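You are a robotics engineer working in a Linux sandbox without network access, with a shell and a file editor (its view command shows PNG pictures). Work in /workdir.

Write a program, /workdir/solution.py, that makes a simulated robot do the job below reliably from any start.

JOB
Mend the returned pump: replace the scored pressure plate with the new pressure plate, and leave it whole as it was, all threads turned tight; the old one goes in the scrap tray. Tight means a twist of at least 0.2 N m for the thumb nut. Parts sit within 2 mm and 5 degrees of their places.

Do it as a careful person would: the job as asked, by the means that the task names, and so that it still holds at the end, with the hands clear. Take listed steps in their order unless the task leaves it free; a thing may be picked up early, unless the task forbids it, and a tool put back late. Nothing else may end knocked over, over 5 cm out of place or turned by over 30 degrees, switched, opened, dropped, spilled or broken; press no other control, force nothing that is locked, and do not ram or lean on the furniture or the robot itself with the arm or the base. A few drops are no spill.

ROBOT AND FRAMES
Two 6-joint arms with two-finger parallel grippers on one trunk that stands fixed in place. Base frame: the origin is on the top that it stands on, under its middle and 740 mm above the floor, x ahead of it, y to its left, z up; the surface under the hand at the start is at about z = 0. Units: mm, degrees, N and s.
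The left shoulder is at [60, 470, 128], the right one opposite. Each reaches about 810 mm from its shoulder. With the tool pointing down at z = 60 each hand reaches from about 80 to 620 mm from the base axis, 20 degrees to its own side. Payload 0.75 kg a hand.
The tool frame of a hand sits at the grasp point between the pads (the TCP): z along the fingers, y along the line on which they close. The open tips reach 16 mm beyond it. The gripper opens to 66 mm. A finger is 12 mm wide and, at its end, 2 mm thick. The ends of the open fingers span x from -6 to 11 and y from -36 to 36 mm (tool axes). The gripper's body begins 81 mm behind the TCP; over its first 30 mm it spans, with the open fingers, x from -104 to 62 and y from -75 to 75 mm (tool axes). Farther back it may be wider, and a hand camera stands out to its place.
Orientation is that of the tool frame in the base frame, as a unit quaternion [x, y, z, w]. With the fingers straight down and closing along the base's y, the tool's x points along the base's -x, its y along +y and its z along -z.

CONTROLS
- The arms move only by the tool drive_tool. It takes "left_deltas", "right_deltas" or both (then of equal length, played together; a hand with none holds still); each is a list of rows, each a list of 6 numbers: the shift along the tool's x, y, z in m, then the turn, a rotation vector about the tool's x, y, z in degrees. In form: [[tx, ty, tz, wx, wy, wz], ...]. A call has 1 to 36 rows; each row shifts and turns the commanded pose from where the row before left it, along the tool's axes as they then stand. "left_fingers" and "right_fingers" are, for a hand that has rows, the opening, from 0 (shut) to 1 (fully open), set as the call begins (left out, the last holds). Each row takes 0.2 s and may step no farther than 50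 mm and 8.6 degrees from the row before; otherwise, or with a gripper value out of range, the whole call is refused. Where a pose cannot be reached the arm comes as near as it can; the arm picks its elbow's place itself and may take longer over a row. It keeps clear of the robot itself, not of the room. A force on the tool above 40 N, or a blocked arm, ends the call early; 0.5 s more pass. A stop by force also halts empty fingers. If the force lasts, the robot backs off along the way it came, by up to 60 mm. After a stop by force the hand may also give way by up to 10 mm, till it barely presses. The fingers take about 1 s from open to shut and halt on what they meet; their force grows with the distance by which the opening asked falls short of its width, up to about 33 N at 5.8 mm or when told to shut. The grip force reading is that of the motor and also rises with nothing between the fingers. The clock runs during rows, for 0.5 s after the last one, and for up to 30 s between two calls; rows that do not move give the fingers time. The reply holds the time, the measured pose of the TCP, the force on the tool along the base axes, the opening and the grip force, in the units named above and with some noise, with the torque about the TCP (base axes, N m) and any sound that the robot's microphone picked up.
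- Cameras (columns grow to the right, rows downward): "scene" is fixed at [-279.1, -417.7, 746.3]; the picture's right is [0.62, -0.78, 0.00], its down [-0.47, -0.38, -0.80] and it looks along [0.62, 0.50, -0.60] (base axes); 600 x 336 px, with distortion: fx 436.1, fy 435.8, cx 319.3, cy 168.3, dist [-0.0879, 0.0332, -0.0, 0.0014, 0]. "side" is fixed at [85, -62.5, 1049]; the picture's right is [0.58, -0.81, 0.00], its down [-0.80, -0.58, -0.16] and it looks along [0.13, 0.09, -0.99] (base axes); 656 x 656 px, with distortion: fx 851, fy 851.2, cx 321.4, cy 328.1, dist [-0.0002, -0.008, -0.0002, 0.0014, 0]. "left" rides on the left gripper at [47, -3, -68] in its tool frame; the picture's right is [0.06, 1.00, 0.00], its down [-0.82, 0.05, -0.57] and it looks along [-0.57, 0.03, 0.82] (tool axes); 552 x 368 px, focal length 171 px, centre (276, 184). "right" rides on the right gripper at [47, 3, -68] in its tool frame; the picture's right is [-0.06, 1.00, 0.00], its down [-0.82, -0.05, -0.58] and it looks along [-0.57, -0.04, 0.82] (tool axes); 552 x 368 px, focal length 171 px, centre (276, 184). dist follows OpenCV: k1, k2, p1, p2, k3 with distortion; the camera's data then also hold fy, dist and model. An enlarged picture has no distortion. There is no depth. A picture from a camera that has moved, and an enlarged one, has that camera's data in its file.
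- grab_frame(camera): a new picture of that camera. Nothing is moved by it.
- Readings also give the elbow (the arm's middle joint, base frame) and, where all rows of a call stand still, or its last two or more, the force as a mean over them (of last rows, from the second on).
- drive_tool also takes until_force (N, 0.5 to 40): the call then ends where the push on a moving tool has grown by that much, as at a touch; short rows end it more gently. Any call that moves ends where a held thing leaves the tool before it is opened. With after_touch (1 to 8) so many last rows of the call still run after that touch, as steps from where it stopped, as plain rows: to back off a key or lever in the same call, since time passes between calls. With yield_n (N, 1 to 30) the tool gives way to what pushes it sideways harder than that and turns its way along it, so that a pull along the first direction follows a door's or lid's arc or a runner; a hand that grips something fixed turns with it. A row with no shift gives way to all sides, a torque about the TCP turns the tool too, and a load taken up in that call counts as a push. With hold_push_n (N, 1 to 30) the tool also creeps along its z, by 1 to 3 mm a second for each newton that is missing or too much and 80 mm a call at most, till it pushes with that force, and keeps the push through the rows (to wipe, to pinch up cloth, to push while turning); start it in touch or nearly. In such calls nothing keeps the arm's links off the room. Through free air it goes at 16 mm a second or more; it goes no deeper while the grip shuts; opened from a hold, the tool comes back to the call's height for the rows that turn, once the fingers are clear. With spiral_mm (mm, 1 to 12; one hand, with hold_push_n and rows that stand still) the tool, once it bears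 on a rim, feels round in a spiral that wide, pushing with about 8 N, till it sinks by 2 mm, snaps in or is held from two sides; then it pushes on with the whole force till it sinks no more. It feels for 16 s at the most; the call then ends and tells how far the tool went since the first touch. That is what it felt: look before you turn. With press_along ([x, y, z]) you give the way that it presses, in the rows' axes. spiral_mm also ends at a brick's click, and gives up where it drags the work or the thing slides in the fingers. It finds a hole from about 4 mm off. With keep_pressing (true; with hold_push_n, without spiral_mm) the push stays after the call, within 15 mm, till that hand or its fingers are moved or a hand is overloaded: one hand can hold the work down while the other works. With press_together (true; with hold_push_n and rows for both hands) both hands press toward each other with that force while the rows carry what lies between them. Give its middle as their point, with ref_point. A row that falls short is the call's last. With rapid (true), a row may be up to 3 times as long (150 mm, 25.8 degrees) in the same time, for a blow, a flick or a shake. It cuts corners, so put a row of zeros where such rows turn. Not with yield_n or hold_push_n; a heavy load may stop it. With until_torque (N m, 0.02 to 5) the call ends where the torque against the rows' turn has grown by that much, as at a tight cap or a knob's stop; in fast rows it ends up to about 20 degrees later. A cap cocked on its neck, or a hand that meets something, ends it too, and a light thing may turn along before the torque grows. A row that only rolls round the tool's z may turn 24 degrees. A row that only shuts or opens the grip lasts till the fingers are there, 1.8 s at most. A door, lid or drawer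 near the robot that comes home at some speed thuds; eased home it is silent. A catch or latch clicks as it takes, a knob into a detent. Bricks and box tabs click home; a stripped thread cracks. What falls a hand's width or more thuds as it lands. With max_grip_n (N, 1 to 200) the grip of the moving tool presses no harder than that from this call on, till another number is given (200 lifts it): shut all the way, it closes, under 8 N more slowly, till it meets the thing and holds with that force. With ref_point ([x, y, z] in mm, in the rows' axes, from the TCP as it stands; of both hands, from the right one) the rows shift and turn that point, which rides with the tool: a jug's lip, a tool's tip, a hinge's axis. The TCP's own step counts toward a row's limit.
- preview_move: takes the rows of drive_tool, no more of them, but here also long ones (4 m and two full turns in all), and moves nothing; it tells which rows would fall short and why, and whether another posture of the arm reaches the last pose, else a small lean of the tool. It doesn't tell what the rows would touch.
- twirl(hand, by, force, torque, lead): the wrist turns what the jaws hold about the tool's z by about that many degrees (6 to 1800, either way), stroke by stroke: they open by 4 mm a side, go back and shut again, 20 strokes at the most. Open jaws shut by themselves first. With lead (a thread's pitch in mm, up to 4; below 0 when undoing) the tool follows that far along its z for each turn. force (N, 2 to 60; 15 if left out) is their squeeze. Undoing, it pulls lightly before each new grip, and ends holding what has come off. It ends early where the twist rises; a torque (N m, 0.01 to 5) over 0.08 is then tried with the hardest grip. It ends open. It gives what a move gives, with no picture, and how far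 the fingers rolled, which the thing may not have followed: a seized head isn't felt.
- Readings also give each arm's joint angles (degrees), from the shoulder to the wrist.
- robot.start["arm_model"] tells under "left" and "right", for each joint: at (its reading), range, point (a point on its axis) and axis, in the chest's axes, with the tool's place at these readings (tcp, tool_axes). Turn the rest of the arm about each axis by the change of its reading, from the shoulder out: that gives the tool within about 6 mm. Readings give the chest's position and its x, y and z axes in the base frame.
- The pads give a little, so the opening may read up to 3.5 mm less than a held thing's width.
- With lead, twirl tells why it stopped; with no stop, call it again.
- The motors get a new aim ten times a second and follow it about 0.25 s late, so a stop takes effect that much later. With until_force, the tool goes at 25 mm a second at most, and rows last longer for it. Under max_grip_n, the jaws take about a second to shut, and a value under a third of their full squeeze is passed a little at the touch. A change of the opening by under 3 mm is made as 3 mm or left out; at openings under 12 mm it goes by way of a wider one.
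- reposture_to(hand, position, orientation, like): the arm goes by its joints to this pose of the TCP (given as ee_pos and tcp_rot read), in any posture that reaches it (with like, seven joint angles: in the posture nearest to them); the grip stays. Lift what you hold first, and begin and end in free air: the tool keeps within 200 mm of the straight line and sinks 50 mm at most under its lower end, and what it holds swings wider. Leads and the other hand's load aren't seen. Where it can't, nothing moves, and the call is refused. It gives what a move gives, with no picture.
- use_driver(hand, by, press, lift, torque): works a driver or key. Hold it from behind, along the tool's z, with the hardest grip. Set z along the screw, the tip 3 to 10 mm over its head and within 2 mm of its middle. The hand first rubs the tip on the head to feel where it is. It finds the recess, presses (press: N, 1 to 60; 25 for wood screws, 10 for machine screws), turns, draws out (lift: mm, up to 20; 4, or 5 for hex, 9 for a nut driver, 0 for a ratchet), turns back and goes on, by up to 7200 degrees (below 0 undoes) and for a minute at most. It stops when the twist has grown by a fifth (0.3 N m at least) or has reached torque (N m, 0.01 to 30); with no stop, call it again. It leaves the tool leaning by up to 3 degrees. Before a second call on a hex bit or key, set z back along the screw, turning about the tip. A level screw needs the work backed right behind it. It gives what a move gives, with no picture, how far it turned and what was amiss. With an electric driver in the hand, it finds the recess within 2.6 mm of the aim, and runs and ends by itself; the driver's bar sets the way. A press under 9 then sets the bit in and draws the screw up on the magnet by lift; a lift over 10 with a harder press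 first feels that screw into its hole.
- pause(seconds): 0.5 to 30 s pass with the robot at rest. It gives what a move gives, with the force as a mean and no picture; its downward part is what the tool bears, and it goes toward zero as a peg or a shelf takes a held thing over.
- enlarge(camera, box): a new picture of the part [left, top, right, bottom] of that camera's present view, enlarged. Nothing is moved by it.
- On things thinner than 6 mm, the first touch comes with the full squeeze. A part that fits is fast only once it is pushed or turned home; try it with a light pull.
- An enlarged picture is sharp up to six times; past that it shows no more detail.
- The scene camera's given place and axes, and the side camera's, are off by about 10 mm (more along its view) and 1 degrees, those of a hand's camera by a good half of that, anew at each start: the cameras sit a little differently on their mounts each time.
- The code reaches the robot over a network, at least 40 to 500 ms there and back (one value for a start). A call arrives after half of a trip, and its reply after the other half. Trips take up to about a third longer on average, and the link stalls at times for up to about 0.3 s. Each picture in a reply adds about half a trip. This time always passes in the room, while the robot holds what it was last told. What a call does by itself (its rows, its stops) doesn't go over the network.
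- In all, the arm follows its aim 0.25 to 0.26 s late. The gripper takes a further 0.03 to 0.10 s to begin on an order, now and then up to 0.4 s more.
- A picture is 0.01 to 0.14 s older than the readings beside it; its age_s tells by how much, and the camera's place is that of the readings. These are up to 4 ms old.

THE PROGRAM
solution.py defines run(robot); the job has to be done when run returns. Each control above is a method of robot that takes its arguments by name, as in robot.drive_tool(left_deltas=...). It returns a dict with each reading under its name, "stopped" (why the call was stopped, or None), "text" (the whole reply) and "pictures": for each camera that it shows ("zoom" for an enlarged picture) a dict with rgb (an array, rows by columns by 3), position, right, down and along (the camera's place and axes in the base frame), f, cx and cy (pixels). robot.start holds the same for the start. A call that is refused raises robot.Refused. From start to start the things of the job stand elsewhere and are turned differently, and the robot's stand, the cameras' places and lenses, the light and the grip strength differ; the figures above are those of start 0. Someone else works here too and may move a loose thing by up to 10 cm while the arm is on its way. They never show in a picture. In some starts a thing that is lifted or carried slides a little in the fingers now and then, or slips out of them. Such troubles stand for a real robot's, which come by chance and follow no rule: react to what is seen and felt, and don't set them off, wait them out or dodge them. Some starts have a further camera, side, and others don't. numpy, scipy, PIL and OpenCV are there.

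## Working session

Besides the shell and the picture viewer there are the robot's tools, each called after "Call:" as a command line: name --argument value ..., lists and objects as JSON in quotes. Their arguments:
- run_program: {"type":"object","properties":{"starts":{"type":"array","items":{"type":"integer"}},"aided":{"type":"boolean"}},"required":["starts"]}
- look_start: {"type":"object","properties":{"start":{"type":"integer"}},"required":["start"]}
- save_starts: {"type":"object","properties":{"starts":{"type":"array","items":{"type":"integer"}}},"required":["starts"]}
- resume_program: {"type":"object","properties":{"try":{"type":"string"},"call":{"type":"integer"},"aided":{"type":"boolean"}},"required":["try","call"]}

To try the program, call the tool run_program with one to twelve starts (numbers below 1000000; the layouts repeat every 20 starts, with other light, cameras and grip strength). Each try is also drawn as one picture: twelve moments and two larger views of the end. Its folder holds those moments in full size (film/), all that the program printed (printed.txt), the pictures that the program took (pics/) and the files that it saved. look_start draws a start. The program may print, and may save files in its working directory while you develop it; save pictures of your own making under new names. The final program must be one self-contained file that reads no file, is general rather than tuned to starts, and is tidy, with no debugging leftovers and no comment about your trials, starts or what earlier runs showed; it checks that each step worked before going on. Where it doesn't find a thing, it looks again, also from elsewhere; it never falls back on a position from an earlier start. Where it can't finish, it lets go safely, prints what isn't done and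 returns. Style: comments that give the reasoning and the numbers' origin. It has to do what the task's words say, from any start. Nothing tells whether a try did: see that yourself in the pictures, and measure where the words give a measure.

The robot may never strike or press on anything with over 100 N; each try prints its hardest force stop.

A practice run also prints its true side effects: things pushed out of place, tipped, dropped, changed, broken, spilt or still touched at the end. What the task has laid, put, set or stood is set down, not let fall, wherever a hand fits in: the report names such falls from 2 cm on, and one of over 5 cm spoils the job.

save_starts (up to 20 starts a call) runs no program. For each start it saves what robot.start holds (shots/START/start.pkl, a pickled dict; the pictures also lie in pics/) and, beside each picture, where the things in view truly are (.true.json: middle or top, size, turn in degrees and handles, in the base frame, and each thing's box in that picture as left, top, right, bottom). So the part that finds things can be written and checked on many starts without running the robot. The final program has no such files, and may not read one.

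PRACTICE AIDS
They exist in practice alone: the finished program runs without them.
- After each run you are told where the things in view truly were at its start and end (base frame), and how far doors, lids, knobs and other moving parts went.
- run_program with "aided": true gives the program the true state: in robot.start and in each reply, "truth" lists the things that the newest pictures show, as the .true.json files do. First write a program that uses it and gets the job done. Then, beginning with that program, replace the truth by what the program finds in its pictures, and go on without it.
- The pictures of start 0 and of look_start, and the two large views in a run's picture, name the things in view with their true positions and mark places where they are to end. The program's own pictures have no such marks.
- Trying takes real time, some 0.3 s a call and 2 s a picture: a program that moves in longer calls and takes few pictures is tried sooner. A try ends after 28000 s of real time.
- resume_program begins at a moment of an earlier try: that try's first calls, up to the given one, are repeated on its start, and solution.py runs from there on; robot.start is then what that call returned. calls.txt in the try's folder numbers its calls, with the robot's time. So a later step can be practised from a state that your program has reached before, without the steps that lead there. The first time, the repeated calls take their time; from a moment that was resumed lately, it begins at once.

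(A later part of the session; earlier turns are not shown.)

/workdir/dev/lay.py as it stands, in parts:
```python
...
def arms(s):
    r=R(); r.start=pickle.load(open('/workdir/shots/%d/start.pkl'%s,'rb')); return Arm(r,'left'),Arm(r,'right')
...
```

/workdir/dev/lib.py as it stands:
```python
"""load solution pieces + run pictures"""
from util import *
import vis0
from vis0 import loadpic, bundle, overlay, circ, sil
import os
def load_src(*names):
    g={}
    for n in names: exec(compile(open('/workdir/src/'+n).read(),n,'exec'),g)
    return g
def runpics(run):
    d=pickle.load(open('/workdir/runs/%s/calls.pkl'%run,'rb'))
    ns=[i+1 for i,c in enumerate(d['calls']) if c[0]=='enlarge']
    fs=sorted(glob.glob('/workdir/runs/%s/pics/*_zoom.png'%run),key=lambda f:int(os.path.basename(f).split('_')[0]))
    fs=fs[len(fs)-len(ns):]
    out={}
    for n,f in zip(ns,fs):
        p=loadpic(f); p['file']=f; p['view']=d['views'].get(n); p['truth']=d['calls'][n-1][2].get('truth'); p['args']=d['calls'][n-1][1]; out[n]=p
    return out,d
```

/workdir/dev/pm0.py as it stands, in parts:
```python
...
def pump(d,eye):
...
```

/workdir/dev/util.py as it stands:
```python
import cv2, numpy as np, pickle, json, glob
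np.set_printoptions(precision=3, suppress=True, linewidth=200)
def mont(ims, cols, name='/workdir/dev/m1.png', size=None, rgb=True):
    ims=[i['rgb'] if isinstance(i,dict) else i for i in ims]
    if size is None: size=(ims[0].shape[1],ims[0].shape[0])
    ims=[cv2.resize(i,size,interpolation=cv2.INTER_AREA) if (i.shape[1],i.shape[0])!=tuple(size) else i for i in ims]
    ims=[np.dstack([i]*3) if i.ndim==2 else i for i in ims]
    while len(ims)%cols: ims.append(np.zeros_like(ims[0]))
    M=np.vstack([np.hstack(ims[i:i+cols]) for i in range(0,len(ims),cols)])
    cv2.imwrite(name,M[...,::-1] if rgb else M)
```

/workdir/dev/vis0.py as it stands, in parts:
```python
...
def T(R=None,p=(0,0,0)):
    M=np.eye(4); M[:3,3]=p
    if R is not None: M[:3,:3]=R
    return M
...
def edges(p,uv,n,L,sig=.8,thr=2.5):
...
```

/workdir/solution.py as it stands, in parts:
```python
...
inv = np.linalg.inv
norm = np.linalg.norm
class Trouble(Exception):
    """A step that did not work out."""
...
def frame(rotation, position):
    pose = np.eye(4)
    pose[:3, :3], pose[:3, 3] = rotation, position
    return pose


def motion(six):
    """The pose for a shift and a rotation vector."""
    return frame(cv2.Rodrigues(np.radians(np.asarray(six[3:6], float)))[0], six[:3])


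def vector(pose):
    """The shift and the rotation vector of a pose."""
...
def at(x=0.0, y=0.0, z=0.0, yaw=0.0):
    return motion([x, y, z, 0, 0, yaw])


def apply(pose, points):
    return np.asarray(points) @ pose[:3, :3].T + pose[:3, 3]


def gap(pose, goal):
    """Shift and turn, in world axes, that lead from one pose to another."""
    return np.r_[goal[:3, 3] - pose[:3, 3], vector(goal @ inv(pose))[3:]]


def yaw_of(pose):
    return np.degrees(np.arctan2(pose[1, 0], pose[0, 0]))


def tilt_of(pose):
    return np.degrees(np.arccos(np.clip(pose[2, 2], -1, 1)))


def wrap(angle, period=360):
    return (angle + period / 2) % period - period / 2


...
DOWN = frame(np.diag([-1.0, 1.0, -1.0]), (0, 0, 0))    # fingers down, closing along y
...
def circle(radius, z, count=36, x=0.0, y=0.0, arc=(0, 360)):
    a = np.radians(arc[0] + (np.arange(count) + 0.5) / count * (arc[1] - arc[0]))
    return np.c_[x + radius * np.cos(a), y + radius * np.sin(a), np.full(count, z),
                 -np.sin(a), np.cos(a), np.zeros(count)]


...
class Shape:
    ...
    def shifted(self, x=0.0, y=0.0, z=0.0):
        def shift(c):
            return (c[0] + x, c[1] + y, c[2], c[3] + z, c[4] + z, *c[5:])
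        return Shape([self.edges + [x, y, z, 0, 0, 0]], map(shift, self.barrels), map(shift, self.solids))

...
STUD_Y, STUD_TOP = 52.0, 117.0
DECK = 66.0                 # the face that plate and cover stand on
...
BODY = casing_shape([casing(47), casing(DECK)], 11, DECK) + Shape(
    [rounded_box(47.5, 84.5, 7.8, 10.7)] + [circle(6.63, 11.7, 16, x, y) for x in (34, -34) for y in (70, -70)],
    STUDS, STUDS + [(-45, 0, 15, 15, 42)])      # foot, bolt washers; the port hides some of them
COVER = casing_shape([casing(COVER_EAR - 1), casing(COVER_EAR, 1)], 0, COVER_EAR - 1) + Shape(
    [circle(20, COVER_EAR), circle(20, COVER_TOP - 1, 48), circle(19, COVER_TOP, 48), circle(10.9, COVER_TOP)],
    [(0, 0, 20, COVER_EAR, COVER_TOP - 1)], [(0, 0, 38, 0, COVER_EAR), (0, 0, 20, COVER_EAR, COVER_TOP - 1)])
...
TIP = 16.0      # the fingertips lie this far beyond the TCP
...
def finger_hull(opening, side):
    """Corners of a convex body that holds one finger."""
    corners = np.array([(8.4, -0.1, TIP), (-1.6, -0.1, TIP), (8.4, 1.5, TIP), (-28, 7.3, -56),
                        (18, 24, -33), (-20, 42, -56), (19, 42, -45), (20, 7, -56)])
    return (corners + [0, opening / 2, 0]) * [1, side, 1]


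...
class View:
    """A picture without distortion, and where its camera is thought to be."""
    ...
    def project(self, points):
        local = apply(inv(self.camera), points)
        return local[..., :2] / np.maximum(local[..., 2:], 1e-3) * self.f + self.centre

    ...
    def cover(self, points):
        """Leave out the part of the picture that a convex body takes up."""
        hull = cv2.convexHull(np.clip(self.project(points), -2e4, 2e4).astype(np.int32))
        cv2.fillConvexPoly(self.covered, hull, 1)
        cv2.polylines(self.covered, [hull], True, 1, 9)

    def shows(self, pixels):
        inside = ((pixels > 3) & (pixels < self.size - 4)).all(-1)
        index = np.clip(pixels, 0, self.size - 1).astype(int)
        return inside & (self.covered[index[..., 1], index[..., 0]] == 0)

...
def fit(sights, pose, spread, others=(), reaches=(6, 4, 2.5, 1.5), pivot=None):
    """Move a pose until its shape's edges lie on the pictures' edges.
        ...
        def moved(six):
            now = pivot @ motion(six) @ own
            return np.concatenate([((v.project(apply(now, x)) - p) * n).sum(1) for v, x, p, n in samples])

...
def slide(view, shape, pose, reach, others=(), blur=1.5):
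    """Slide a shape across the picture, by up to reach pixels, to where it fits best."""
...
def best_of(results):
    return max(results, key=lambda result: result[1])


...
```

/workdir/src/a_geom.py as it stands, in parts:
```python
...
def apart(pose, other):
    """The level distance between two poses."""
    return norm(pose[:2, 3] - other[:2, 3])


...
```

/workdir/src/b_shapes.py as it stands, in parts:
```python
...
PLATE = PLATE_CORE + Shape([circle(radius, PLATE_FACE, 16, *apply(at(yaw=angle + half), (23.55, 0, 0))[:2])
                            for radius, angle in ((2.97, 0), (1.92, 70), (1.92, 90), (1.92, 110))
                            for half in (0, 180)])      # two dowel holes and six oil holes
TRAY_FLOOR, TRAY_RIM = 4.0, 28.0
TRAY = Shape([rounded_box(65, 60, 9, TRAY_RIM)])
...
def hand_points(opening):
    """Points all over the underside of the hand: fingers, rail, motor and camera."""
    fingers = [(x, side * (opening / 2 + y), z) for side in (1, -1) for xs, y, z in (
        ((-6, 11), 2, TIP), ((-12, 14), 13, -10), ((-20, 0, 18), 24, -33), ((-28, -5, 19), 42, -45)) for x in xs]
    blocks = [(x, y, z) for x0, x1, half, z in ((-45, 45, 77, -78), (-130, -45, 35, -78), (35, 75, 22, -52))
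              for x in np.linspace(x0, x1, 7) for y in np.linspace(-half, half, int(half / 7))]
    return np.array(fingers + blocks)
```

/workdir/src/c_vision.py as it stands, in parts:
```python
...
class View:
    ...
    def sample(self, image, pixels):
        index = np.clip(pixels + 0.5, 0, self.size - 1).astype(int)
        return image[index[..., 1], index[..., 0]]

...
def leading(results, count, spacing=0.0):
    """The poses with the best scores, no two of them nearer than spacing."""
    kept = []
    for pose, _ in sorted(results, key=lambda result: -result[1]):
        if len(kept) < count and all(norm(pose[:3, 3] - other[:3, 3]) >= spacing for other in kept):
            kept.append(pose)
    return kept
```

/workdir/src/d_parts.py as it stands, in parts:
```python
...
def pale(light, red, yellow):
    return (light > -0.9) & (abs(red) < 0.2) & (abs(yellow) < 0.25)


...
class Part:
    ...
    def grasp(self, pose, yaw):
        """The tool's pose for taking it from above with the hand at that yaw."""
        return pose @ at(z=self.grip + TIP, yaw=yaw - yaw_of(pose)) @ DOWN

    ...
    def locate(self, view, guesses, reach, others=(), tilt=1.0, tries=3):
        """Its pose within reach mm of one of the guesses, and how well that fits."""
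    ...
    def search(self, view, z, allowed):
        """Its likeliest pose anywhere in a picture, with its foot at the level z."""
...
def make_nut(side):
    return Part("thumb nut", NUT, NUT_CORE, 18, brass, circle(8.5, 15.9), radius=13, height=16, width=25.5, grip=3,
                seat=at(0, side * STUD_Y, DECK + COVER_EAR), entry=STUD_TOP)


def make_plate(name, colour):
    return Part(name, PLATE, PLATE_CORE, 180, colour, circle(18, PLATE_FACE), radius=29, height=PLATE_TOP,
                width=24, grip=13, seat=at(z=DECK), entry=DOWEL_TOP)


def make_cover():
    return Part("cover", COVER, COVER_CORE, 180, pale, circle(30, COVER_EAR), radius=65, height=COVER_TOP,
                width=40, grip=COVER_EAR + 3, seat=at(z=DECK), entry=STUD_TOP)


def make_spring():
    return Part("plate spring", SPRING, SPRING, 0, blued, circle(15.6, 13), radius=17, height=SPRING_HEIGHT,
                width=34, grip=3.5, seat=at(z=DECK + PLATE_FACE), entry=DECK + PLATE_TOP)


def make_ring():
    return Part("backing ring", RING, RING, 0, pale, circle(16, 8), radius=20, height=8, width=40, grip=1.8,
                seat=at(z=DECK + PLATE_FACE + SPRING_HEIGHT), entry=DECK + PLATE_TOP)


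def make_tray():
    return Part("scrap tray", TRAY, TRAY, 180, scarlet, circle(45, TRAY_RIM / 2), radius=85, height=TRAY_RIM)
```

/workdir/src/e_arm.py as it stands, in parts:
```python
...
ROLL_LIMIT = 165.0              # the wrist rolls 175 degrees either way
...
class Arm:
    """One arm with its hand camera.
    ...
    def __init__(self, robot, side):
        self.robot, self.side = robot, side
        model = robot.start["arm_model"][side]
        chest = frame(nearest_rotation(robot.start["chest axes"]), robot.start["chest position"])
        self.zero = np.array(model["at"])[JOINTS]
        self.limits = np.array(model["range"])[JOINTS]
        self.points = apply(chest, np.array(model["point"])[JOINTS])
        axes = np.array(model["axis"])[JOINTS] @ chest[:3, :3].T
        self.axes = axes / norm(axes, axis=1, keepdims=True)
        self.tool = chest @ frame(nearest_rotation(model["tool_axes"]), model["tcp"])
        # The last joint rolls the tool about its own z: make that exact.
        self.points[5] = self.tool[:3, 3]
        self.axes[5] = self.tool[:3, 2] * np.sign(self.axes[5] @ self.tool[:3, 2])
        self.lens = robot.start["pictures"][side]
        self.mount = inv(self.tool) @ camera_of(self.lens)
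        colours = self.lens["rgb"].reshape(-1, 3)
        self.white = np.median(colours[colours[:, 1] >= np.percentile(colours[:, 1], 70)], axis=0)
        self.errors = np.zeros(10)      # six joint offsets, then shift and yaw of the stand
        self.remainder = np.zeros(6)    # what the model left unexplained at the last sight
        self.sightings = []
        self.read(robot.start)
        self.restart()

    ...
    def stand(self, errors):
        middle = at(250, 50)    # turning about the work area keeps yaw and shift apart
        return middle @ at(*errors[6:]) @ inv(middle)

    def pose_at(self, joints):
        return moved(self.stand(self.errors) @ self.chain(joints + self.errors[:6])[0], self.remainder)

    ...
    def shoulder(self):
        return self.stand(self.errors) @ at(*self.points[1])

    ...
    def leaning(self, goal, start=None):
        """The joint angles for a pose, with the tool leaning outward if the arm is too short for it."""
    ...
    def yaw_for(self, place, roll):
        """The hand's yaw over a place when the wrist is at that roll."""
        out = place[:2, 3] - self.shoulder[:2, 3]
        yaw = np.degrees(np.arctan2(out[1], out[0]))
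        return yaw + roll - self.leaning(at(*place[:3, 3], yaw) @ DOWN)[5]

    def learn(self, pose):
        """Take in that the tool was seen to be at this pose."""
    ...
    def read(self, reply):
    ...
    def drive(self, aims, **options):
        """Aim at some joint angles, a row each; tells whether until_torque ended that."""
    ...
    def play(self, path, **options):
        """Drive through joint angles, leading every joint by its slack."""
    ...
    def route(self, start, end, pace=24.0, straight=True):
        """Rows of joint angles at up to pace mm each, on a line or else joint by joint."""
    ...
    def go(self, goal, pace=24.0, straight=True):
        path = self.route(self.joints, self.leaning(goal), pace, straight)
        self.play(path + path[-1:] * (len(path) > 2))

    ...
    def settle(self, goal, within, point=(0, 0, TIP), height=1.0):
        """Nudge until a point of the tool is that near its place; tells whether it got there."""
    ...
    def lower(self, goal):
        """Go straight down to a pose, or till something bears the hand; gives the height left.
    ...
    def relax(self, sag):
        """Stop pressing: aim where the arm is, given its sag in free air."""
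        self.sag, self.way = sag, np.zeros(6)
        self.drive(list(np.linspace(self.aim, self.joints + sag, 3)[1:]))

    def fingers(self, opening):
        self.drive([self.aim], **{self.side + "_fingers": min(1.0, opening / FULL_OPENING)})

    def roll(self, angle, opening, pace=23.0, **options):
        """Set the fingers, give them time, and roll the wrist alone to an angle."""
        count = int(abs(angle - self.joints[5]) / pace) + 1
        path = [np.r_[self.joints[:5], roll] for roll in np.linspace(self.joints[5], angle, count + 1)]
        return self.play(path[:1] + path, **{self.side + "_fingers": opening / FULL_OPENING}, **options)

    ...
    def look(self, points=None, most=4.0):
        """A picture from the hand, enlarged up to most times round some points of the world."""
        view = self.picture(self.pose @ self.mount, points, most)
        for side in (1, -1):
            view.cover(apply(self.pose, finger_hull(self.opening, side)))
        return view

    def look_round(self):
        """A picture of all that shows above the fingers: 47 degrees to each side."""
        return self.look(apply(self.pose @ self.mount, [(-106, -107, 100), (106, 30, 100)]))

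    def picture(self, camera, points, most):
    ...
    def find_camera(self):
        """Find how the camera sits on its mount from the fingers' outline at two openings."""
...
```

```bash
cd /workdir && cat > src/f_bench.py <<'EOF'


# ---------------------------------------------------------------- the bench

CELL = 5.0


def depth_in(mask):
    return ndimage.distance_transform_edt(mask) * CELL


class Bench:
    """A map of where the bench was seen bare, and of how high things stand on it."""

    def __init__(self):
        self.x, self.y = np.mgrid[-150:750:CELL, -700:700:CELL]
        self.bare = np.zeros(self.x.shape, bool)
        self.mapped = False
        self.furnish([])

    def cells(self, points):
        index = np.round((np.asarray(points)[..., :2] - [self.x[0, 0], self.y[0, 0]]) / CELL).astype(int)
        return tuple(np.moveaxis(np.clip(index, 0, np.array(self.x.shape) - 1), -1, 0))

    def distance(self, x, y):
        return np.hypot(self.x - x, self.y - y)

    def add(self, view):
        """Mark the wide plain stretches that a picture shows; the gaps in a drawing are too small."""
        plain = ~ndimage.binary_dilation(view.rough, iterations=2) & pale(*view.tints)
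        pixels = view.project(np.dstack([self.x, self.y, 0 * self.x]))
        patches, _ = ndimage.label(depth_in(view.shows(pixels) & view.sample(plain, pixels)) > 18)
        wide = (np.bincount(patches.ravel()) > 100)[patches] & (patches > 0)
        if wide.any():
            self.bare |= depth_in(~wide) <= 22

    def surrounds(self, pose, radius):
        """Whether there is bare bench beside a place, as there is not beside a drawing on the leaflet."""
        return self.bare[self.cells(apply(pose, circle(radius + 25, 0)[:, :3]))].mean() > 0.15

    def furnish(self, posts):
        """Work out the heights, given the known things as upright posts (x, y, radius, top)."""
        # What else is there is the leaflet, which leans back: 265 mm up over 135 mm.
        heights = np.minimum(2 * depth_in(~self.bare), 240) * self.mapped
        taken = ~self.bare
        for x, y, radius, top in posts:
            inside = self.distance(x, y) <= radius + CELL / 2
            heights, taken = np.maximum(heights, inside * top), taken | inside
        self.room = depth_in(~taken)
        self.tight, self.safe = (
            cv2.dilate(heights, cv2.getStructuringElement(cv2.MORPH_ELLIPSE, (size, size))) + margin
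            for size, margin in ((3, 5), (9, 18)))

    def crowding(self, points):
        """A cost for how near some points come to things."""
        cells = self.cells(points)
        return sum(weight * np.clip(heights[cells] - points[..., 2], 0, 10).sum(-1)
                   for weight, heights in ((10, self.tight), (1, self.safe)))

    def clears(self, points):
        return (points[..., 2] >= self.safe[self.cells(points)]).all()
EOF
cat > src/g_job.py <<'EOF'


# ---------------------------------------------------------------- the job

REACH = 550.0           # from the shoulder, with the fingers down and the elbow still bent
HIGH = 280.0            # at this height the fingers pass over everything on the bench
SEEN = 0.45             # this share of an outline tells a thing from chance edges
PITCH = 1.25            # of the M8 studs
THREAD = 8.0            # a nut rises this far from its seat until it is free
TIGHT = 0.32            # N m: the 0.2 asked for, the wrist's own friction and a margin


class Job:
    def __init__(self, robot):
        self.robot = robot
        self.arms = [Arm(robot, "left"), Arm(robot, "right")]
        self.arm = None             # the one at work; the other keeps out of its way
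        self.bench = Bench()
        self.pump = None
        self.nuts = [make_nut(1), make_nut(-1)]
        self.cover, self.ring, self.spring, self.tray = make_cover(), make_ring(), make_spring(), make_tray()
        self.old, self.new = make_plate("scored plate", burnt), make_plate("new plate", brass)
        self.stack = [self.old, self.spring, self.ring, self.cover] + self.nuts
        self.parts = self.stack + [self.new, self.tray]
        self.held = None
        self.grasp = None           # the held part's pose in the tool frame

    # -- the scene

    def seat(self, part):
        return self.pump @ part.seat

    def on_pump(self, part):
        return apart(part.pose, self.seat(part)) < 8 and part.pose[2, 3] > DECK - 5

    def posts(self):
        """The known things as upright posts."""
        base = self.arms[0].stand(self.arms[0].errors)
        groups = [(base, [(0, 0, 55, 0, 100), (0, 0, 35, 0, 900)]),     # the trunk's pole
                  (self.pump, BODY.solids + [(x, y, 30, 0, 12) for x in (-24, 24) for y in (-61, -20, 20, 61)])]
        groups += [(arm.shoulder, [(0, 0, 110, 0, -90), (0, 0, 70, 0, 50)]) for arm in self.arms]
        rim = [(x, y, 4, 0, TRAY_RIM) for x, y in TRAY.edges[:, :2]] + [(0, 0, 60, 0, TRAY_FLOOR)]
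        groups += [(part.pose, part.shape.solids or rim) for part in self.parts
                   if part.pose is not None and part is not self.held]
        return [(*apply(pose, (x, y, top))[:2], radius, pose[2, 3] + top)
                for pose, solids in groups for x, y, radius, _, top, *_ in solids]

    def in_front(self, part=None):
        """What may hide a part, or the pump."""
        others = [(self.held.shape, self.arm.pose @ self.grasp)] if self.held else []
        return others + [(other.shape, other.pose) for other in self.parts if other not in (part, self.held, self.tray)
                         and other.pose is not None and (part or other is not self.cover or not other.fitted)]

    def sight(self, guess=None, view=None):
        """Look at the pump, and set the arm's model by where it shows."""
        arm = self.arm
        shape = BODY + COVER.shifted(z=DECK) if self.cover.fitted else BODY
        box = [(x, s * y, z) for x in (-55, 55) for s in (1, -1) for y, z in ((92, 0), (70, STUD_TOP))]
        view, others = view or arm.look(apply(self.pump, box)), self.in_front()
        seen, share = fit([(view, shape)], self.pump, [2, 2, 2, 1, 1, 1], others, pivot=arm.pose)
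        if share < 0.65:
            guess = self.pump if guess is None else guess
            pivot = guess @ at(z=100)
            tilts = itertools.product((-4, 0, 4), repeat=3)
            slid = [slide(view, shape, pivot @ motion((0, 0, 0, *tilt)) @ at(z=-100), 25, others) for tilt in tilts]
            seen, share = best_of([(seen, share)] + [
                fit([(view, shape)], pose, [10, 10, 10, 3, 3, 3], others, (8, 5, 3, 2, 1.5), pivot)
                for pose in leading(slid, 8)])
        dlog('sight %.2f' % share, view.n, gap(arm.pose, self.pump @ inv(seen) @ arm.pose))  #DEV
        if share > 0.55:
            arm.learn(self.pump @ inv(seen) @ arm.pose)
        return share > 0.55

    def need_sight(self):
        if not self.sight():
            raise Trouble("the pump does not show clearly")

    def survey(self):
        """Find the pump, tie both arms to it, and map the bench."""
        looks = []
        for arm in self.arms:
            for x in (300, 160):
                arm.go(at(x, np.sign(arm.shoulder[1, 3]) * 170, HIGH) @ DOWN, straight=False)
                arm.calibrated = arm.calibrated or arm.find_camera()
                looks.append((arm, arm.joints, arm.look_round()))
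                self.bench.add(looks[-1][2])
        pose, share = best_of([self.spot_pump(view) for _, _, view in looks])
        if share < SEEN:
            raise Trouble("the pump was not found")
        self.pump = at(*pose[:2, 3], yaw=wrap(yaw_of(pose), 180))
        dlog('pump', vector(self.pump))  #DEV
        for part in self.stack:
            part.pose, part.fitted = self.seat(part), True
        self.arm = self.arms[0]
        for arm in sorted(self.arms, key=lambda arm: -apart(arm.shoulder, self.pump)):
            self.use(arm)
            looks += self.tie()
        self.bench.bare[:] = False
        for arm, joints, view in looks:
            view.camera = arm.pose_at(joints) @ arm.mount
            self.bench.add(view)
        for part in (self.tray, self.new):
            self.spot(part, [view for _, _, view in looks])
        known = [(self.pump, 105)] + [(part.pose, part.radius + 15) for part in (self.tray, self.new)]
        for pose, radius in known:
            if pose is not None:
                self.bench.bare |= self.bench.distance(*pose[:2, 3]) < radius
        self.bench.mapped = True
        dmap(self)  #DEV

    def spot_pump(self, view):
        """The closed pump's pose in a picture, by its cover."""
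        pose, share = self.cover.search(view, DECK, lambda pose: self.bench.surrounds(pose, 100))
        dlog('spot pump', view.n, round(share, 2), share and vector(pose))  #DEV
        return (pose @ at(z=-DECK), share) if share else (None, 0.0)

    def tie(self):
        """Look at the pump in several postures, so that the arm's joint offsets come apart."""
        arm, looks = self.arm, []
        way = (self.pump[:2, 3] - arm.shoulder[:2, 3]) / apart(self.pump, arm.shoulder)
        for short, z, yaw in ((0, 240, 0), (60, 230, 70), (20, 200, -70), (80, 260, 0), (0, 220, 35), (40, 220, -35)):
            radius = min(apart(self.pump, arm.shoulder), 580) - short
            if len(arm.sightings) < 3:
                arm.go(at(*(arm.shoulder[:2, 3] + radius * way), z, yaw) @ DOWN, straight=False)
                view = arm.look_round()
                guess = self.pump if arm.sightings else self.spot_pump(view)[0]
                if guess is not None:
                    self.sight(guess @ at(yaw=180 * (abs(wrap(yaw_of(guess) - yaw_of(self.pump))) > 90)), view)
                looks.append((arm, arm.joints, view))
        dlog('errors', arm.side, arm.errors)  #DEV
        if not arm.sightings:
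            raise Trouble("the %s hand's camera does not find the pump" % arm.side)
        return looks

    def spot(self, part, views):
        """Search pictures for a part that stands on the bench; tells whether it is there."""
        def allowed(pose):
            twins = [other for other in self.nuts if other not in (part, self.held)]
            return self.bench.surrounds(pose, part.radius) and all(apart(pose, nut.pose) > 15 for nut in twins)

        results = [part.search(view, 0, allowed) for view in views]
        dlog('spot', part.name, [(v.n, round(s, 2), s and vector(p)[[0, 1, 2, 5]].round().tolist()) for v, (p, s) in zip(views, results)])  #DEV
        pose, share = best_of(results)
        if share > SEEN:
            part.pose = at(*pose[:2, 3], yaw=yaw_of(pose))
        return share > SEEN

    def check(self, part, rises=(-3, 0, 3), tilt=1.0):
        """Look closely at a part where it should be; tells whether it is there."""
        view = self.arm.look(part.box(part.pose, 18))
        guesses = [at(z=rise) @ part.pose for rise in rises]
        pose, share = part.locate(view, guesses, 16, self.in_front(part), tilt)
        dlog('check', part.name, view.n, round(share, 2), share and gap(part.pose, pose), dtruth(self, part, pose))  #DEV
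        if share > SEEN:
            part.pose = pose
        return share > SEEN

    def seek(self, part):
        """Look for a part that is not where it was: first round that place, then all over the bench."""
        stations = [] if part.pose is None else [at(*part.pose[:2, 3], 200, yaw) for yaw in (0, 90, -90)]
        stations += [at(x, y, HIGH, yaw) for y in (150, -150) for x, yaw in ((300, 0), (160, 0), (180, 90), (180, -90))]
        stations += [at(x, y, HIGH) for y in (-330, 330) for x in (330, 200)]
        for station in stations:
            if not self.held:
                self.use(self.arm_for(station))
            if apart(station, self.arm.shoulder) < REACH + 30:
                self.travel(station @ DOWN, above=True)
                if self.spot(part, [self.arm.look_round()]):
                    return
        raise Trouble("the %s was not found" % part.name)

    # -- getting about

    def arm_for(self, place, toward=None):
        """An arm that reaches a place and, if there is a choice, the next one too."""
        def cost(arm):
            beyond = [max(0, apart(pose, arm.shoulder) - REACH) for pose in (place, place if toward is None else toward)]
            return beyond[0], beyond[1], arm is not self.arm
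        return min(self.arms, key=cost)

    def use(self, arm):
        if arm is not self.arm:
            self.retire()
            self.arm = arm
        return arm

    def retire(self):
        self.travel(at(230, np.sign(self.arm.shoulder[1, 3]) * 430, HIGH) @ DOWN)

    def bulk(self, opening):
        """Points of the hand and of what it holds, in the tool frame."""
        points = hand_points(opening)
        if self.held:
            foot = [circle(self.held.radius * share, 0, 24)[:, :3] for share in (0.2, 0.5, 0.75, 1)]
            points = np.vstack([points, apply(self.grasp, np.vstack(foot))])
        return points

    def travel(self, goal, above=False):
        """Up, across no higher than is safe, and (unless above) down to a pose."""
        arm, points = self.arm, self.bulk(self.arm.opening)
        self.bench.furnish(self.posts() + [(*self.pump[:2, 3], STUD_Y + 5, STUD_TOP)])
        for level in np.arange(0, HIGH + 30, 10):
            up, over = (arm.leaning(at(z=max(0, level - pose[2, 3])) @ pose) for pose in (arm.pose, goal))
            if all(self.bench.clears(apply(arm.pose_at(joints), points)) for joints in np.linspace(up, over, 40)):
                break
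        dlog('travel', arm.side, goal[:3, 3], round(yaw_of(goal @ DOWN)), 'level', level)  #DEV
        legs = [(arm.joints, up, 16, True), (up, over, 28, False)] + [(over, arm.leaning(goal), 14, True)] * (not above)
        path = [joints for leg in legs if abs(leg[1] - leg[0]).max() > 0.05 for joints in arm.route(*leg)]
        arm.play(path + path[-1:])

    def handiest(self, poses, opening):
        """Of some poses for the tool, the one that leaves it most room, and the cost of that one."""
        points, costs = self.bulk(opening), []
        straight = self.arm.yaw_for(poses[0], 0)
        for pose in poses:
            yaw = yaw_of(pose @ DOWN)
            # Yaw 0 keeps the bulky motor away from the trunk.
            costs.append(self.bench.crowding(apply(pose, points)) + abs(yaw) / 20 + 1e4 * (abs(wrap(yaw - straight)) > 155))
        return poses[int(np.argmin(costs))], min(costs)

    # -- taking and putting down

    def reach_for(self, part, toward):
        """Bring the open fingers round a part, following it if it has been moved."""
        opening = part.width + 14
        clear = at(z=part.height - part.grip + 16)
        for _ in range(5):
            if part.pose is None:
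                self.seek(part)
            arm, expected = self.use(self.arm_for(part.pose, toward)), part.pose
            self.bench.furnish(self.posts())
            if part in self.nuts and self.on_pump(part):
                goal = part.grasp(expected, arm.yaw_for(expected, 5 - ROLL_LIMIT))
            else:
                # Only from its side does the camera see both of the cover's ears.
                turns = range(0, 360, 180 if part is self.cover else 15)
                goal, _ = self.handiest([part.grasp(expected, yaw_of(expected) + turn) for turn in turns], opening)
            arm.fingers(opening)
            self.travel(clear @ goal)
            if self.on_pump(part):
                self.sight()
            if not self.check(part):
                self.seek(part)
            elif apart(part.pose, expected) < 10:
                yaw, expected = yaw_of(goal @ DOWN), part.pose
                arm.settle(at(z=-6) @ clear @ part.grasp(expected, yaw), 1.5, height=3)
                arm.go(at(z=2.5) @ part.grasp(expected, yaw), 6)
                if self.check(part) and apart(part.pose, expected) < 5 and arm.settle(part.grasp(part.pose, yaw), 0.7):
                    return
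        raise Trouble("the fingers did not get round the %s" % part.name)

    def take(self, part, toward):
        self.reach_for(part, toward)
        arm, rise = self.arm, 20
        if self.on_pump(part):
            if part in self.nuts:
                self.unscrew(part)
            rise = part.entry + 8 - part.pose[2, 3]
        arm.fingers(0)
        self.held, self.grasp, part.fitted = part, inv(arm.pose) @ part.pose, False
        self.need_grip()
        arm.go(at(z=rise) @ arm.pose, 5)
        self.measure()

    def gripping(self, part):
        """The pads give by up to 3.5 mm."""
        return -4 < self.arm.opening - part.width < 2

    def need_grip(self):
        if not self.gripping(self.held):
            raise Trouble("the %s is not in the fingers" % self.held.name)

    def measure(self):
        """See how the held part lies now: it can slide and swing between the pads."""
        arm, part = self.arm, self.held
        self.need_grip()
        view = arm.look(part.box(arm.pose @ self.grasp, 8))
        guesses = [arm.pose @ at(z=10) @ motion((0, 0, slip, 0, swing, 0)) @ at(z=-10) @ self.grasp
                   for slip in (-2, 0, 2, 4, 6) for swing in (-8, 0, 8)]
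        pose, share = part.locate(view, guesses, 6, tilt=3, tries=4)
        dlog('measure', part.name, view.n, round(share, 2), arm.opening, share and gap(arm.pose @ self.grasp, pose), share and vector(inv(arm.pose) @ pose @ DOWN), dtruth(self, part, pose))  #DEV
        if share > SEEN:
            self.grasp = inv(arm.pose) @ pose

    def holding_at(self, pose, rise=0.0):
        """The tool's pose that puts the held part at a pose, or above it."""
        return at(z=rise) @ pose @ inv(self.grasp)

    def let_go(self):
        arm, part = self.arm, self.held
        part.pose = arm.pose @ self.grasp
        arm.fingers(part.width + 12)
        self.held = None
        arm.go(at(z=part.height - part.grip + 18) @ arm.pose, 6)

    def set_down(self, place):
        """Lower the held part from just over a place till it stands, and let go."""
        self.measure()
        self.arm.settle(self.holding_at(place, 18), 3, height=3)
        self.arm.go(self.holding_at(place, 4), 6)
        if self.arm.lower(self.holding_at(place, -5)) > 10:
            self.bench.bare &= self.bench.distance(*place[:2, 3]) > self.held.radius
            raise Trouble("something lies under the %s" % self.held.name)
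        self.let_go()

    def park(self, arms):
        """Stand the held part on a free place near the pump that all these arms reach."""
        part, bench = self.held, self.bench
        bench.furnish(self.posts())
        spans = {arm: bench.distance(*arm.shoulder[:2, 3]) for arm in self.arms}
        cost = bench.distance(*self.pump[:2, 3]) / 10 + np.maximum(part.radius + 40 - bench.room, 0)
        for arm, span in spans.items():
            if arm in arms:
                cost += 1e4 * (span > REACH - 10) + np.maximum(abs(span - 360) - 100, 0) / 5
            else:
                cost += 20 * (span < REACH + part.radius + 40)     # leave room for handing over
        cost += 1e4 * (bench.room < part.radius + 12)
        choices = []
        for index in np.argsort(cost[::3, ::3], axis=None)[:80]:
            x, y, price = (grid[::3, ::3].flat[index] for grid in (bench.x, bench.y, cost))
            poses = [self.holding_at(at(x, y, 0, yaw)) for yaw in yaw_of(DOWN @ self.grasp) + np.arange(0, 360, 30)]
            goal, crowding = self.handiest(poses, part.width + 14)
            choices.append((goal @ self.grasp, -price - crowding))
        place, worth = best_of(choices)
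        dlog('park', part.name, vector(place), worth)  #DEV
        if worth < -1e4:
            raise Trouble("there is no room to put the %s down" % part.name)
        self.travel(self.holding_at(place, 22))
        self.set_down(place)

    def scrap(self):
        """Stand the held part in the middle of the tray."""
        part, tray = self.held, self.tray
        for _ in range(4):
            expected = tray.pose
            self.bench.furnish(self.posts())
            poses = [self.holding_at(at(*expected[:2, 3], TRAY_FLOOR, yaw)) for yaw in range(0, 360, 15)]
            place = self.handiest(poses, part.width + 14)[0] @ self.grasp
            self.travel(self.holding_at(place, 100))
            if not self.check(tray):
                self.seek(tray)
            elif apart(tray.pose, expected) < 10:
                break
        place[:2, 3] = tray.pose[:2, 3]
        self.arm.go(self.holding_at(place, 22), 12)
        self.set_down(place)
        self.arm.go(self.holding_at(place, 100), 16)
        if not (self.check(part) and self.check(tray) and apart(part.pose, tray.pose) < 45):
            raise Trouble("the %s is not in the tray" % part.name)

    # -- putting together

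    def insert(self, place):
        """Line the held part up over its place on the pump and lower it there."""
        arm, part = self.arm, self.held
        entry = part.entry - place[2, 3]
        self.travel(self.holding_at(place, entry + 14))
        for _ in range(4):
            self.need_sight()
            self.measure()
            arm.settle(self.holding_at(place, entry + 5), 1.5, self.grasp[:3, 3], 2)
            self.need_sight()
            self.measure()
            arm.settle(self.holding_at(place, entry + 2), 0.4, self.grasp[:3, 3])
            if arm.lower(self.holding_at(place, -2)) < 3.3:
                return
            arm.go(self.holding_at(place, entry + 8), 5)
        raise Trouble("the %s does not go home" % part.name)

    def sits(self, part):
        """Whether a part is seen on its seat, well within the 2 mm and 5 degrees allowed."""
        self.sight()
        part.fitted = False
        if self.check(part, (-3, 0, 3, 6), tilt=3):
            miss = inv(self.seat(part)) @ part.pose
            askew = abs(wrap(yaw_of(miss), 180)) if part.period == 180 else 0
            dlog('sits', part.name, vector(miss))  #DEV
            part.fitted = norm(miss[:3, 3]) < 1.4 and max(tilt_of(miss), askew) < 3.5
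        return part.fitted

    def refit(self):
        part = self.held
        if part in self.nuts:
            self.screw_on(part)
        else:
            self.bench.furnish(self.posts())
            turns = range(0, 360, part.period or 30)
            poses = [self.holding_at(self.seat(part) @ at(yaw=turn)) for turn in turns]
            self.insert(self.handiest(poses, part.width + 12)[0] @ self.grasp)
        self.let_go()
        if not self.sits(part):
            raise Trouble("the %s does not sit right" % part.name)

    # -- the nuts

    def stroke(self, nut, way, rise, **options):
        """Take a new grip on a nut that is rise mm over its seat, and turn it by the wrist's whole roll."""
        arm = self.arm
        if abs(arm.joints[5] + way * ROLL_LIMIT) > 20:
            arm.roll(-way * ROLL_LIMIT, nut.width + 9)
        nut.pose = at(z=rise) @ self.seat(nut)
        self.check(nut)  #DEV
        nut.pose = at(z=rise) @ self.seat(nut)  #DEV
        arm.settle(nut.grasp(nut.pose, yaw_of(arm.pose @ DOWN)), 0.9, height=1.3)
        stopped = arm.roll(way * ROLL_LIMIT, 0, **options)
        dlog('stroke', way, round(rise, 1), stopped, arm.joints[5], arm.opening, arm.twist, arm.force)  #DEV
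        if not self.gripping(nut):
            raise Trouble("the fingers missed the nut")
        return stopped

    def unscrew(self, nut):
        """Turn a nut till it follows a light pull."""
        arm, rise = self.arm, max(0, nut.pose[2, 3] - nut.seat[2, 3])
        for _ in range(12):
            self.stroke(nut, 1, rise)
            rise = min(THREAD, rise + PITCH * ROLL_LIMIT / 180)
            if rise > THREAD - 0.5:
                before, sag = arm.pose, arm.sag
                arm.go(at(z=7) @ before, 4)
                dlog('pull', arm.pose[2, 3] - before[2, 3], arm.force)  #DEV
                if arm.pose[2, 3] - before[2, 3] > 3.5:
                    nut.pose = arm.pose @ inv(before) @ at(z=rise) @ self.seat(nut)
                    return
                arm.relax(sag)
        raise Trouble("a nut does not come off")

    def screw_on(self, nut):
        arm = self.arm
        start = at(z=THREAD) @ self.seat(nut)
        yaw = arm.yaw_for(start, ROLL_LIMIT - 5) - yaw_of(self.holding_at(start) @ DOWN)
        self.insert(start @ at(yaw=yaw))
        self.measure()  #DEV
        sag = arm.sag
        arm.go(at(z=-1.5) @ arm.pose, 4)
        stopped = arm.roll(-ROLL_LIMIT, 0, 15, until_torque=0.15)
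        dlog('first', stopped, arm.joints[5], arm.twist, arm.force)  #DEV
        self.measure()  #DEV
        arm.relax(sag)
        self.held = None
        rise = THREAD
        for _ in range(10):
            rise = max(0, rise - PITCH * ROLL_LIMIT / 180)
            if self.stroke(nut, -1, rise, pace=23 if rise > 2 else 8, until_torque=0.12):
                break
        for _ in range(20):
            arm.drive([arm.aim - [0, 0, 0, 0, 0, 1.5]])
            dlog('tighten', arm.aim[5], arm.joints[5], arm.twist)  #DEV
            if abs(arm.twist) > TIGHT:
                break
        arm.relax(arm.sag)
        self.held, self.grasp = nut, inv(arm.pose) @ self.seat(nut)

    # -- the whole

    def bring(self, part, target):
        """Carry a part to the bench, the tray or its seat, from hand to hand over the bench if need be."""
        for _ in range(3):
            if target == "tray" and self.tray.pose is None:
                self.seek(self.tray)
            toward = {"bench": None, "tray": self.tray.pose, "pump": self.seat(part)}[target]
            if not self.held:
                self.take(part, toward)
            if target == "bench":
                return self.park([self.arm])
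            if self.arm_for(toward) is self.arm:
                return self.scrap() if target == "tray" else self.refit()
            self.park(self.arms)
        raise Trouble("the %s cannot be handed over" % part.name)

    def recover(self):
        """After trouble, note whether the part is still held and get clear."""
        arm = self.arm
        if self.held and not self.gripping(self.held):
            self.held.pose, self.held = arm.pose @ self.grasp, None
        if not self.held:
            arm.fingers(max(arm.opening + 10, 36))
        arm.go(at(z=25) @ arm.pose, 5)

    def persist(self, step, *details):
        for attempts_left in range(4, -1, -1):
            try:
                return step(*details)
            except (Trouble, self.robot.Refused):
                dlog('TROUBLE', _tb.format_exc()[-500:])  #DEV
                if not attempts_left:
                    raise
                self.recover()

    def plan(self):
        outer = self.nuts + [self.cover, self.ring, self.spring]
        return ([(part, "bench") for part in outer] + [(self.old, "tray"), (self.new, "pump")]
                + [(part, "pump") for part in outer[::-1]])


def run(robot):
    job = Job(robot)
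    job.survey()
    for part, target in job.plan():
        dlog('=====', part.name, target)  #DEV
        job.persist(job.bring, part, target)
    job.retire()
    print("The pump is mended.")
EOF
sed -i 's/        self.sightings = \[\]/        self.sightings = []\n        self.calibrated = False/' src/e_arm.py
cat > mk.sh <<'EOF'
#!/bin/bash
# mk.sh final | mk.sh [extra dev files]
cd /workdir/src
if [ "$1" = final ]; then cat [a-g]_*.py | grep -v '#DEV$' > ../solution.py
else cat [a-g]_*.py "$@" z_dev.py > ../solution.py; fi
python3 -m py_compile ../solution.py
EOF
cat > src/z_dev.py <<'EOF'


# ================= development only
import pickle as _pk, time as _time, traceback as _tb, os as _os
np.set_printoptions(precision=1, suppress=True, linewidth=200)
cv2.setNumThreads(1)
_LOG = []
_N = [0, 0.0]
def dlog(*a):
    if _LOG: print('[%d %.0f]' % tuple(_N), *[round(float(x), 2) if isinstance(x, float) else x for x in a], file=_LOG[0], flush=True)
class _Proxy:
    def __init__(s, r): s._r = r; s.start = r.start; s.Refused = r.Refused; s.calls = []; s.truth = r.start.get('truth')
    def __getattr__(s, n):
        f = getattr(s._r, n)
        def g(**k):
            try: r = f(**k)
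            except Exception as e:
                dlog('REFUSED', n, e); raise
            _N[0] += 1; _N[1] = r.get('t', _N[1])
            for p in r['pictures'].values(): p['n'] = _N[0]
            if r.get('truth'): s.truth = r['truth']
            s.calls.append((n, k, {a: b for a, b in r.items() if a != 'pictures'}))
            extra = [l for l in r['text'].split('\n') if not l.startswith(('t:', 'left_', 'right_', 'chest', 'left joints', 'right joints', 'taken', 'stop')) and 'of its own' not in l]
            if extra or r['stopped']: dlog('  >>', n, {a: b for a, b in k.items() if 'deltas' not in a}, r['stopped'], extra)
            return r
        return g
_run, _vinit = run, View.__init__
_VIEWS = {}
def _vi(s, picture, *a):
    _vinit(s, picture, *a); s.n = picture.get('n', 0)
View.__init__ = _vi
_look = Arm.look
def _lk(s, *a, **k):
    v = _look(s, *a, **k); _VIEWS[v.n] = dict(camera=v.camera.copy(), pose=s.pose, opening=s.opening, joints=s.joints, mount=s.mount, white=s.white, side=s.side)
    if _JOB: j = _JOB[0]; _VIEWS[v.n].update(pump=j.pump, parts=[(p.pose, p.fitted) for p in j.parts], held=j.held and j.parts.index(j.held), grasp=j.grasp)
    return v
Arm.look = _lk
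_JOB = []; _jinit = Job.__init__
def _ji(s, r): _jinit(s, r); _JOB[:] = [s]
Job.__init__ = _ji
_settle = Arm.settle
def _st(s, goal, within, point=(0, 0, TIP), *a, **k):
    n = _N[0]; e0 = gap(s.pose @ at(*point), goal @ at(*point)); r = _settle(s, goal, within, point, *a, **k)
    dlog('  settle', within, r, _N[0] - n, e0[:3], '->', gap(s.pose @ at(*point), goal @ at(*point))); return r
Arm.settle = _st
def dtruth(job, part, pose):
    if not job.robot.truth or pose is None: return ''
    c = [t for t in job.robot.start['truth'] if t['name'] == 'pump cover']
    if not c: return ''
    p = apply(inv(job.pump) @ pose, (0, 0, part.height / 2))
    w = part.name.split(); ts = [t for t in job.robot.truth if w[0] in t['name'] and w[-1] in t['name'] and 'centre' in t]
    if not ts: return 'T:none'
    d = [p - np.array(t['centre']) + [*c[0]['centre'][:2], 0] for t in ts]; i = int(np.argmin(norm(d, axis=1)))
    return 'T:%s z%.0f y%.0f t%.0f' % (d[i], ts[i]['centre'][2], ts[i]['yaw'], ts[i]['tilt'])
def dmap(job, name='map.png'):
    b = job.bench; b.furnish(job.posts())
    im = np.dstack([b.bare * 120, np.clip(b.tight * 2, 0, 255), np.clip(b.tight, 0, 255)]).astype(np.uint8)[::-1, ::-1]
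    cv2.imwrite(name, cv2.resize(im, None, fx=2, fy=2, interpolation=cv2.INTER_NEAREST))
def run(robot):
    _LOG.append(open('log.txt', 'w')); p = _Proxy(robot); t = _time.time()
    try: _run(p)
    except BaseException:
        dlog(_tb.format_exc()); print(_tb.format_exc()[-300:])
    finally:
        _pk.dump(dict(calls=p.calls, views=_VIEWS), open('calls.pkl', 'wb')); dlog('real', _time.time() - t, 'cpu', _time.process_time())
EOF
cat > src/x_survey.py <<'EOF'
Job.plan = lambda self: []
EOF
./mk.sh x_survey.py
cd dev; cat > t_loc.py <<'EOF'
from lib import *
import time
G={}; exec(open('/workdir/solution.py').read(),G); globals().update({k:v for k,v in G.items() if k[0]!='_'})
def mkview(p,white=None):
    v=View(p,p['view']['camera'],p['view'].get('white',white))
    for s in (1,-1): v.cover(apply(p['view']['pose'],finger_hull(p['view']['opening'],s)))
    return v
if __name__=='__main__':
    P,d=runpics('009_start2'); W=np.array([190,198,190.])
    for part,c,ns,hs in ((make_ring(),(385,250,0),(39,41,43),(25,30)),(make_spring(),(315,231,0),(91,93,95),(69,74)),(make_plate('o',burnt),(205,89,0),(142,144,146),(127,132)),(make_ring(),(315,100,89.2),(12,21),()),(make_spring(),(315,100,75),(45,49,54,65),()),(make_plate('o',burnt),(315,100,66),(97,101,106,123),())):
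        for n in ns:
            t=time.time(); v=mkview(P[n],W); q,sh=part.locate(v,[at(z=z)@at(*c) for z in (-3,0,3)],16,[(PLATE,at(315,100,66))] if part.radius<25 else [])
            print(part.name,n,round(sh,2),sh and gap(at(*c),q),round(time.time()-t,1))
        for n in hs:
            t=time.time(); v=mkview(P[n],W); T=P[n]['view']['pose']; g=at(z=16+part.grip)@DOWN
            q,sh=part.locate(v,[T@at(z=10)@motion((0,0,s,0,w,0))@at(z=-10)@g for s in (-2,0,2,4,6) for w in (-8,0,8)],6,tilt=3,tries=4)
            print(' held',n,round(sh,2),sh and vector(inv(T)@q@DOWN),round(time.time()-t,1))
    v=mkview(P[129],W)
    for part in (make_ring(),make_spring(),make_nut(1),make_tray(),make_cover()):
        t=time.time(); q,sh=part.search(v,0,lambda p:True); print(part.name,sh,sh and vector(q),time.time()-t)
EOF
python3 t_loc.py
```

```text
backing ring 39 0.86 [ 0.3  0.3  1.  -0.  -0.2 -0. ] 0.1
backing ring 41 0.88 [ 0.1  0.6  0.7 -0.   0.1  0. ] 0.1
backing ring 43 0.69 [ 1.   0.2  0.8 -0.1  0.  -0. ] 0.1
 held 25 0.8 [ 0.4  0.  17.9  0.3  0.1 -0. ] 0.1
 held 30 0.84 [ 0.3  0.  17.9  0.1 -0.1  0. ] 0.1
plate spring 91 0.77 [ 1.4  0.6 -0.9  0.3  0.4  0. ] 0.1
plate spring 93 0.75 [-0.3  1.3 -0.5  3.4  1.9  0. ] 0.1
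plate spring 95 0.83 [ 1.1 -0.1 -1.6 -0.5  0.7  0. ] 0.1
 held 69 0.69 [ 0.4 -0.  20.7 -0.5  1.1 -0. ] 0.1
 held 74 0.72 [-0.1  0.1 21.4  0.2  0.2  0. ] 0.1
o 142 0.74 [-0.9  0.1 -0.3  0.  -0.3 -0.2] 0.3
o 144 0.73 [-1.2 -0.1 -0.3 -0.  -0.  -0.1] 0.3
o 146 0.77 [-0.7  0.1 -0.5  0.1 -0.3  0.3] 0.4
 held 127 0.75 [ 1.2 -0.  33.   0.1 -0.4 -0. ] 0.4
 held 132 0.74 [ 1.2 -0.  32.9  0.1 -0.4 -0. ] 0.4
backing ring 12 0.86 [-0.2 -0.2  0.5 -0.   0.1  0. ] 0.1
backing ring 21 0.88 [-0.5 -0.1  0.5  0.1 -0.1 -0. ] 0.1
plate spring 45 0.64 [ 0.1 -1.2 -0.6 -1.8  0.6  0. ] 0.1
plate spring 49 0.68 [ 0.3 -0.1 -1.7  1.3 -0.9  0. ] 0.1
plate spring 54 0.64 [ 3.   0.2 -4.4 -0.4 -0.2  0. ] 0.1
plate spring 65 0.53 [-0.5 -0.2 -0.4  0.4 -1.8  0. ] 0.1
o 97 0.76 [-0.1 -1.  -0.5 -0.1 -0.3 -0. ] 0.3
o 101 0.72 [-0.1 -0.4 -0.4  0.1 -0.2  0. ] 0.3
o 106 0.73 [ 0.2 -0.2  0.7 -0.1  0.1  0. ] 0.3
o 123 0.77 [-0.3 -0.3  0.   0.1 -0.2 -0. ] 0.3
backing ring 0.8567281461961592 [392.3 252.   -4.    1.1  -0.4  -0. ] 0.12761902809143066
plate spring 0.626259237027107 [319.4 230.9   0.2  -0.9   0.8  -0. ] 0.02684187889099121
thumb nut 0.7838005188079565 [324.7 290.6  -0.6  -0.8   0.4   6.7] 0.05713081359863281
scrap tray 0.641729190037003 [ 370.  -160.9   -2.1   -0.8   -2.5   92. ] 0.2084643840789795
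cover 0.4766714654679622 [563.3 135.3  -8.3   2.9  -1.1  49.8] 0.5717887878417969
```

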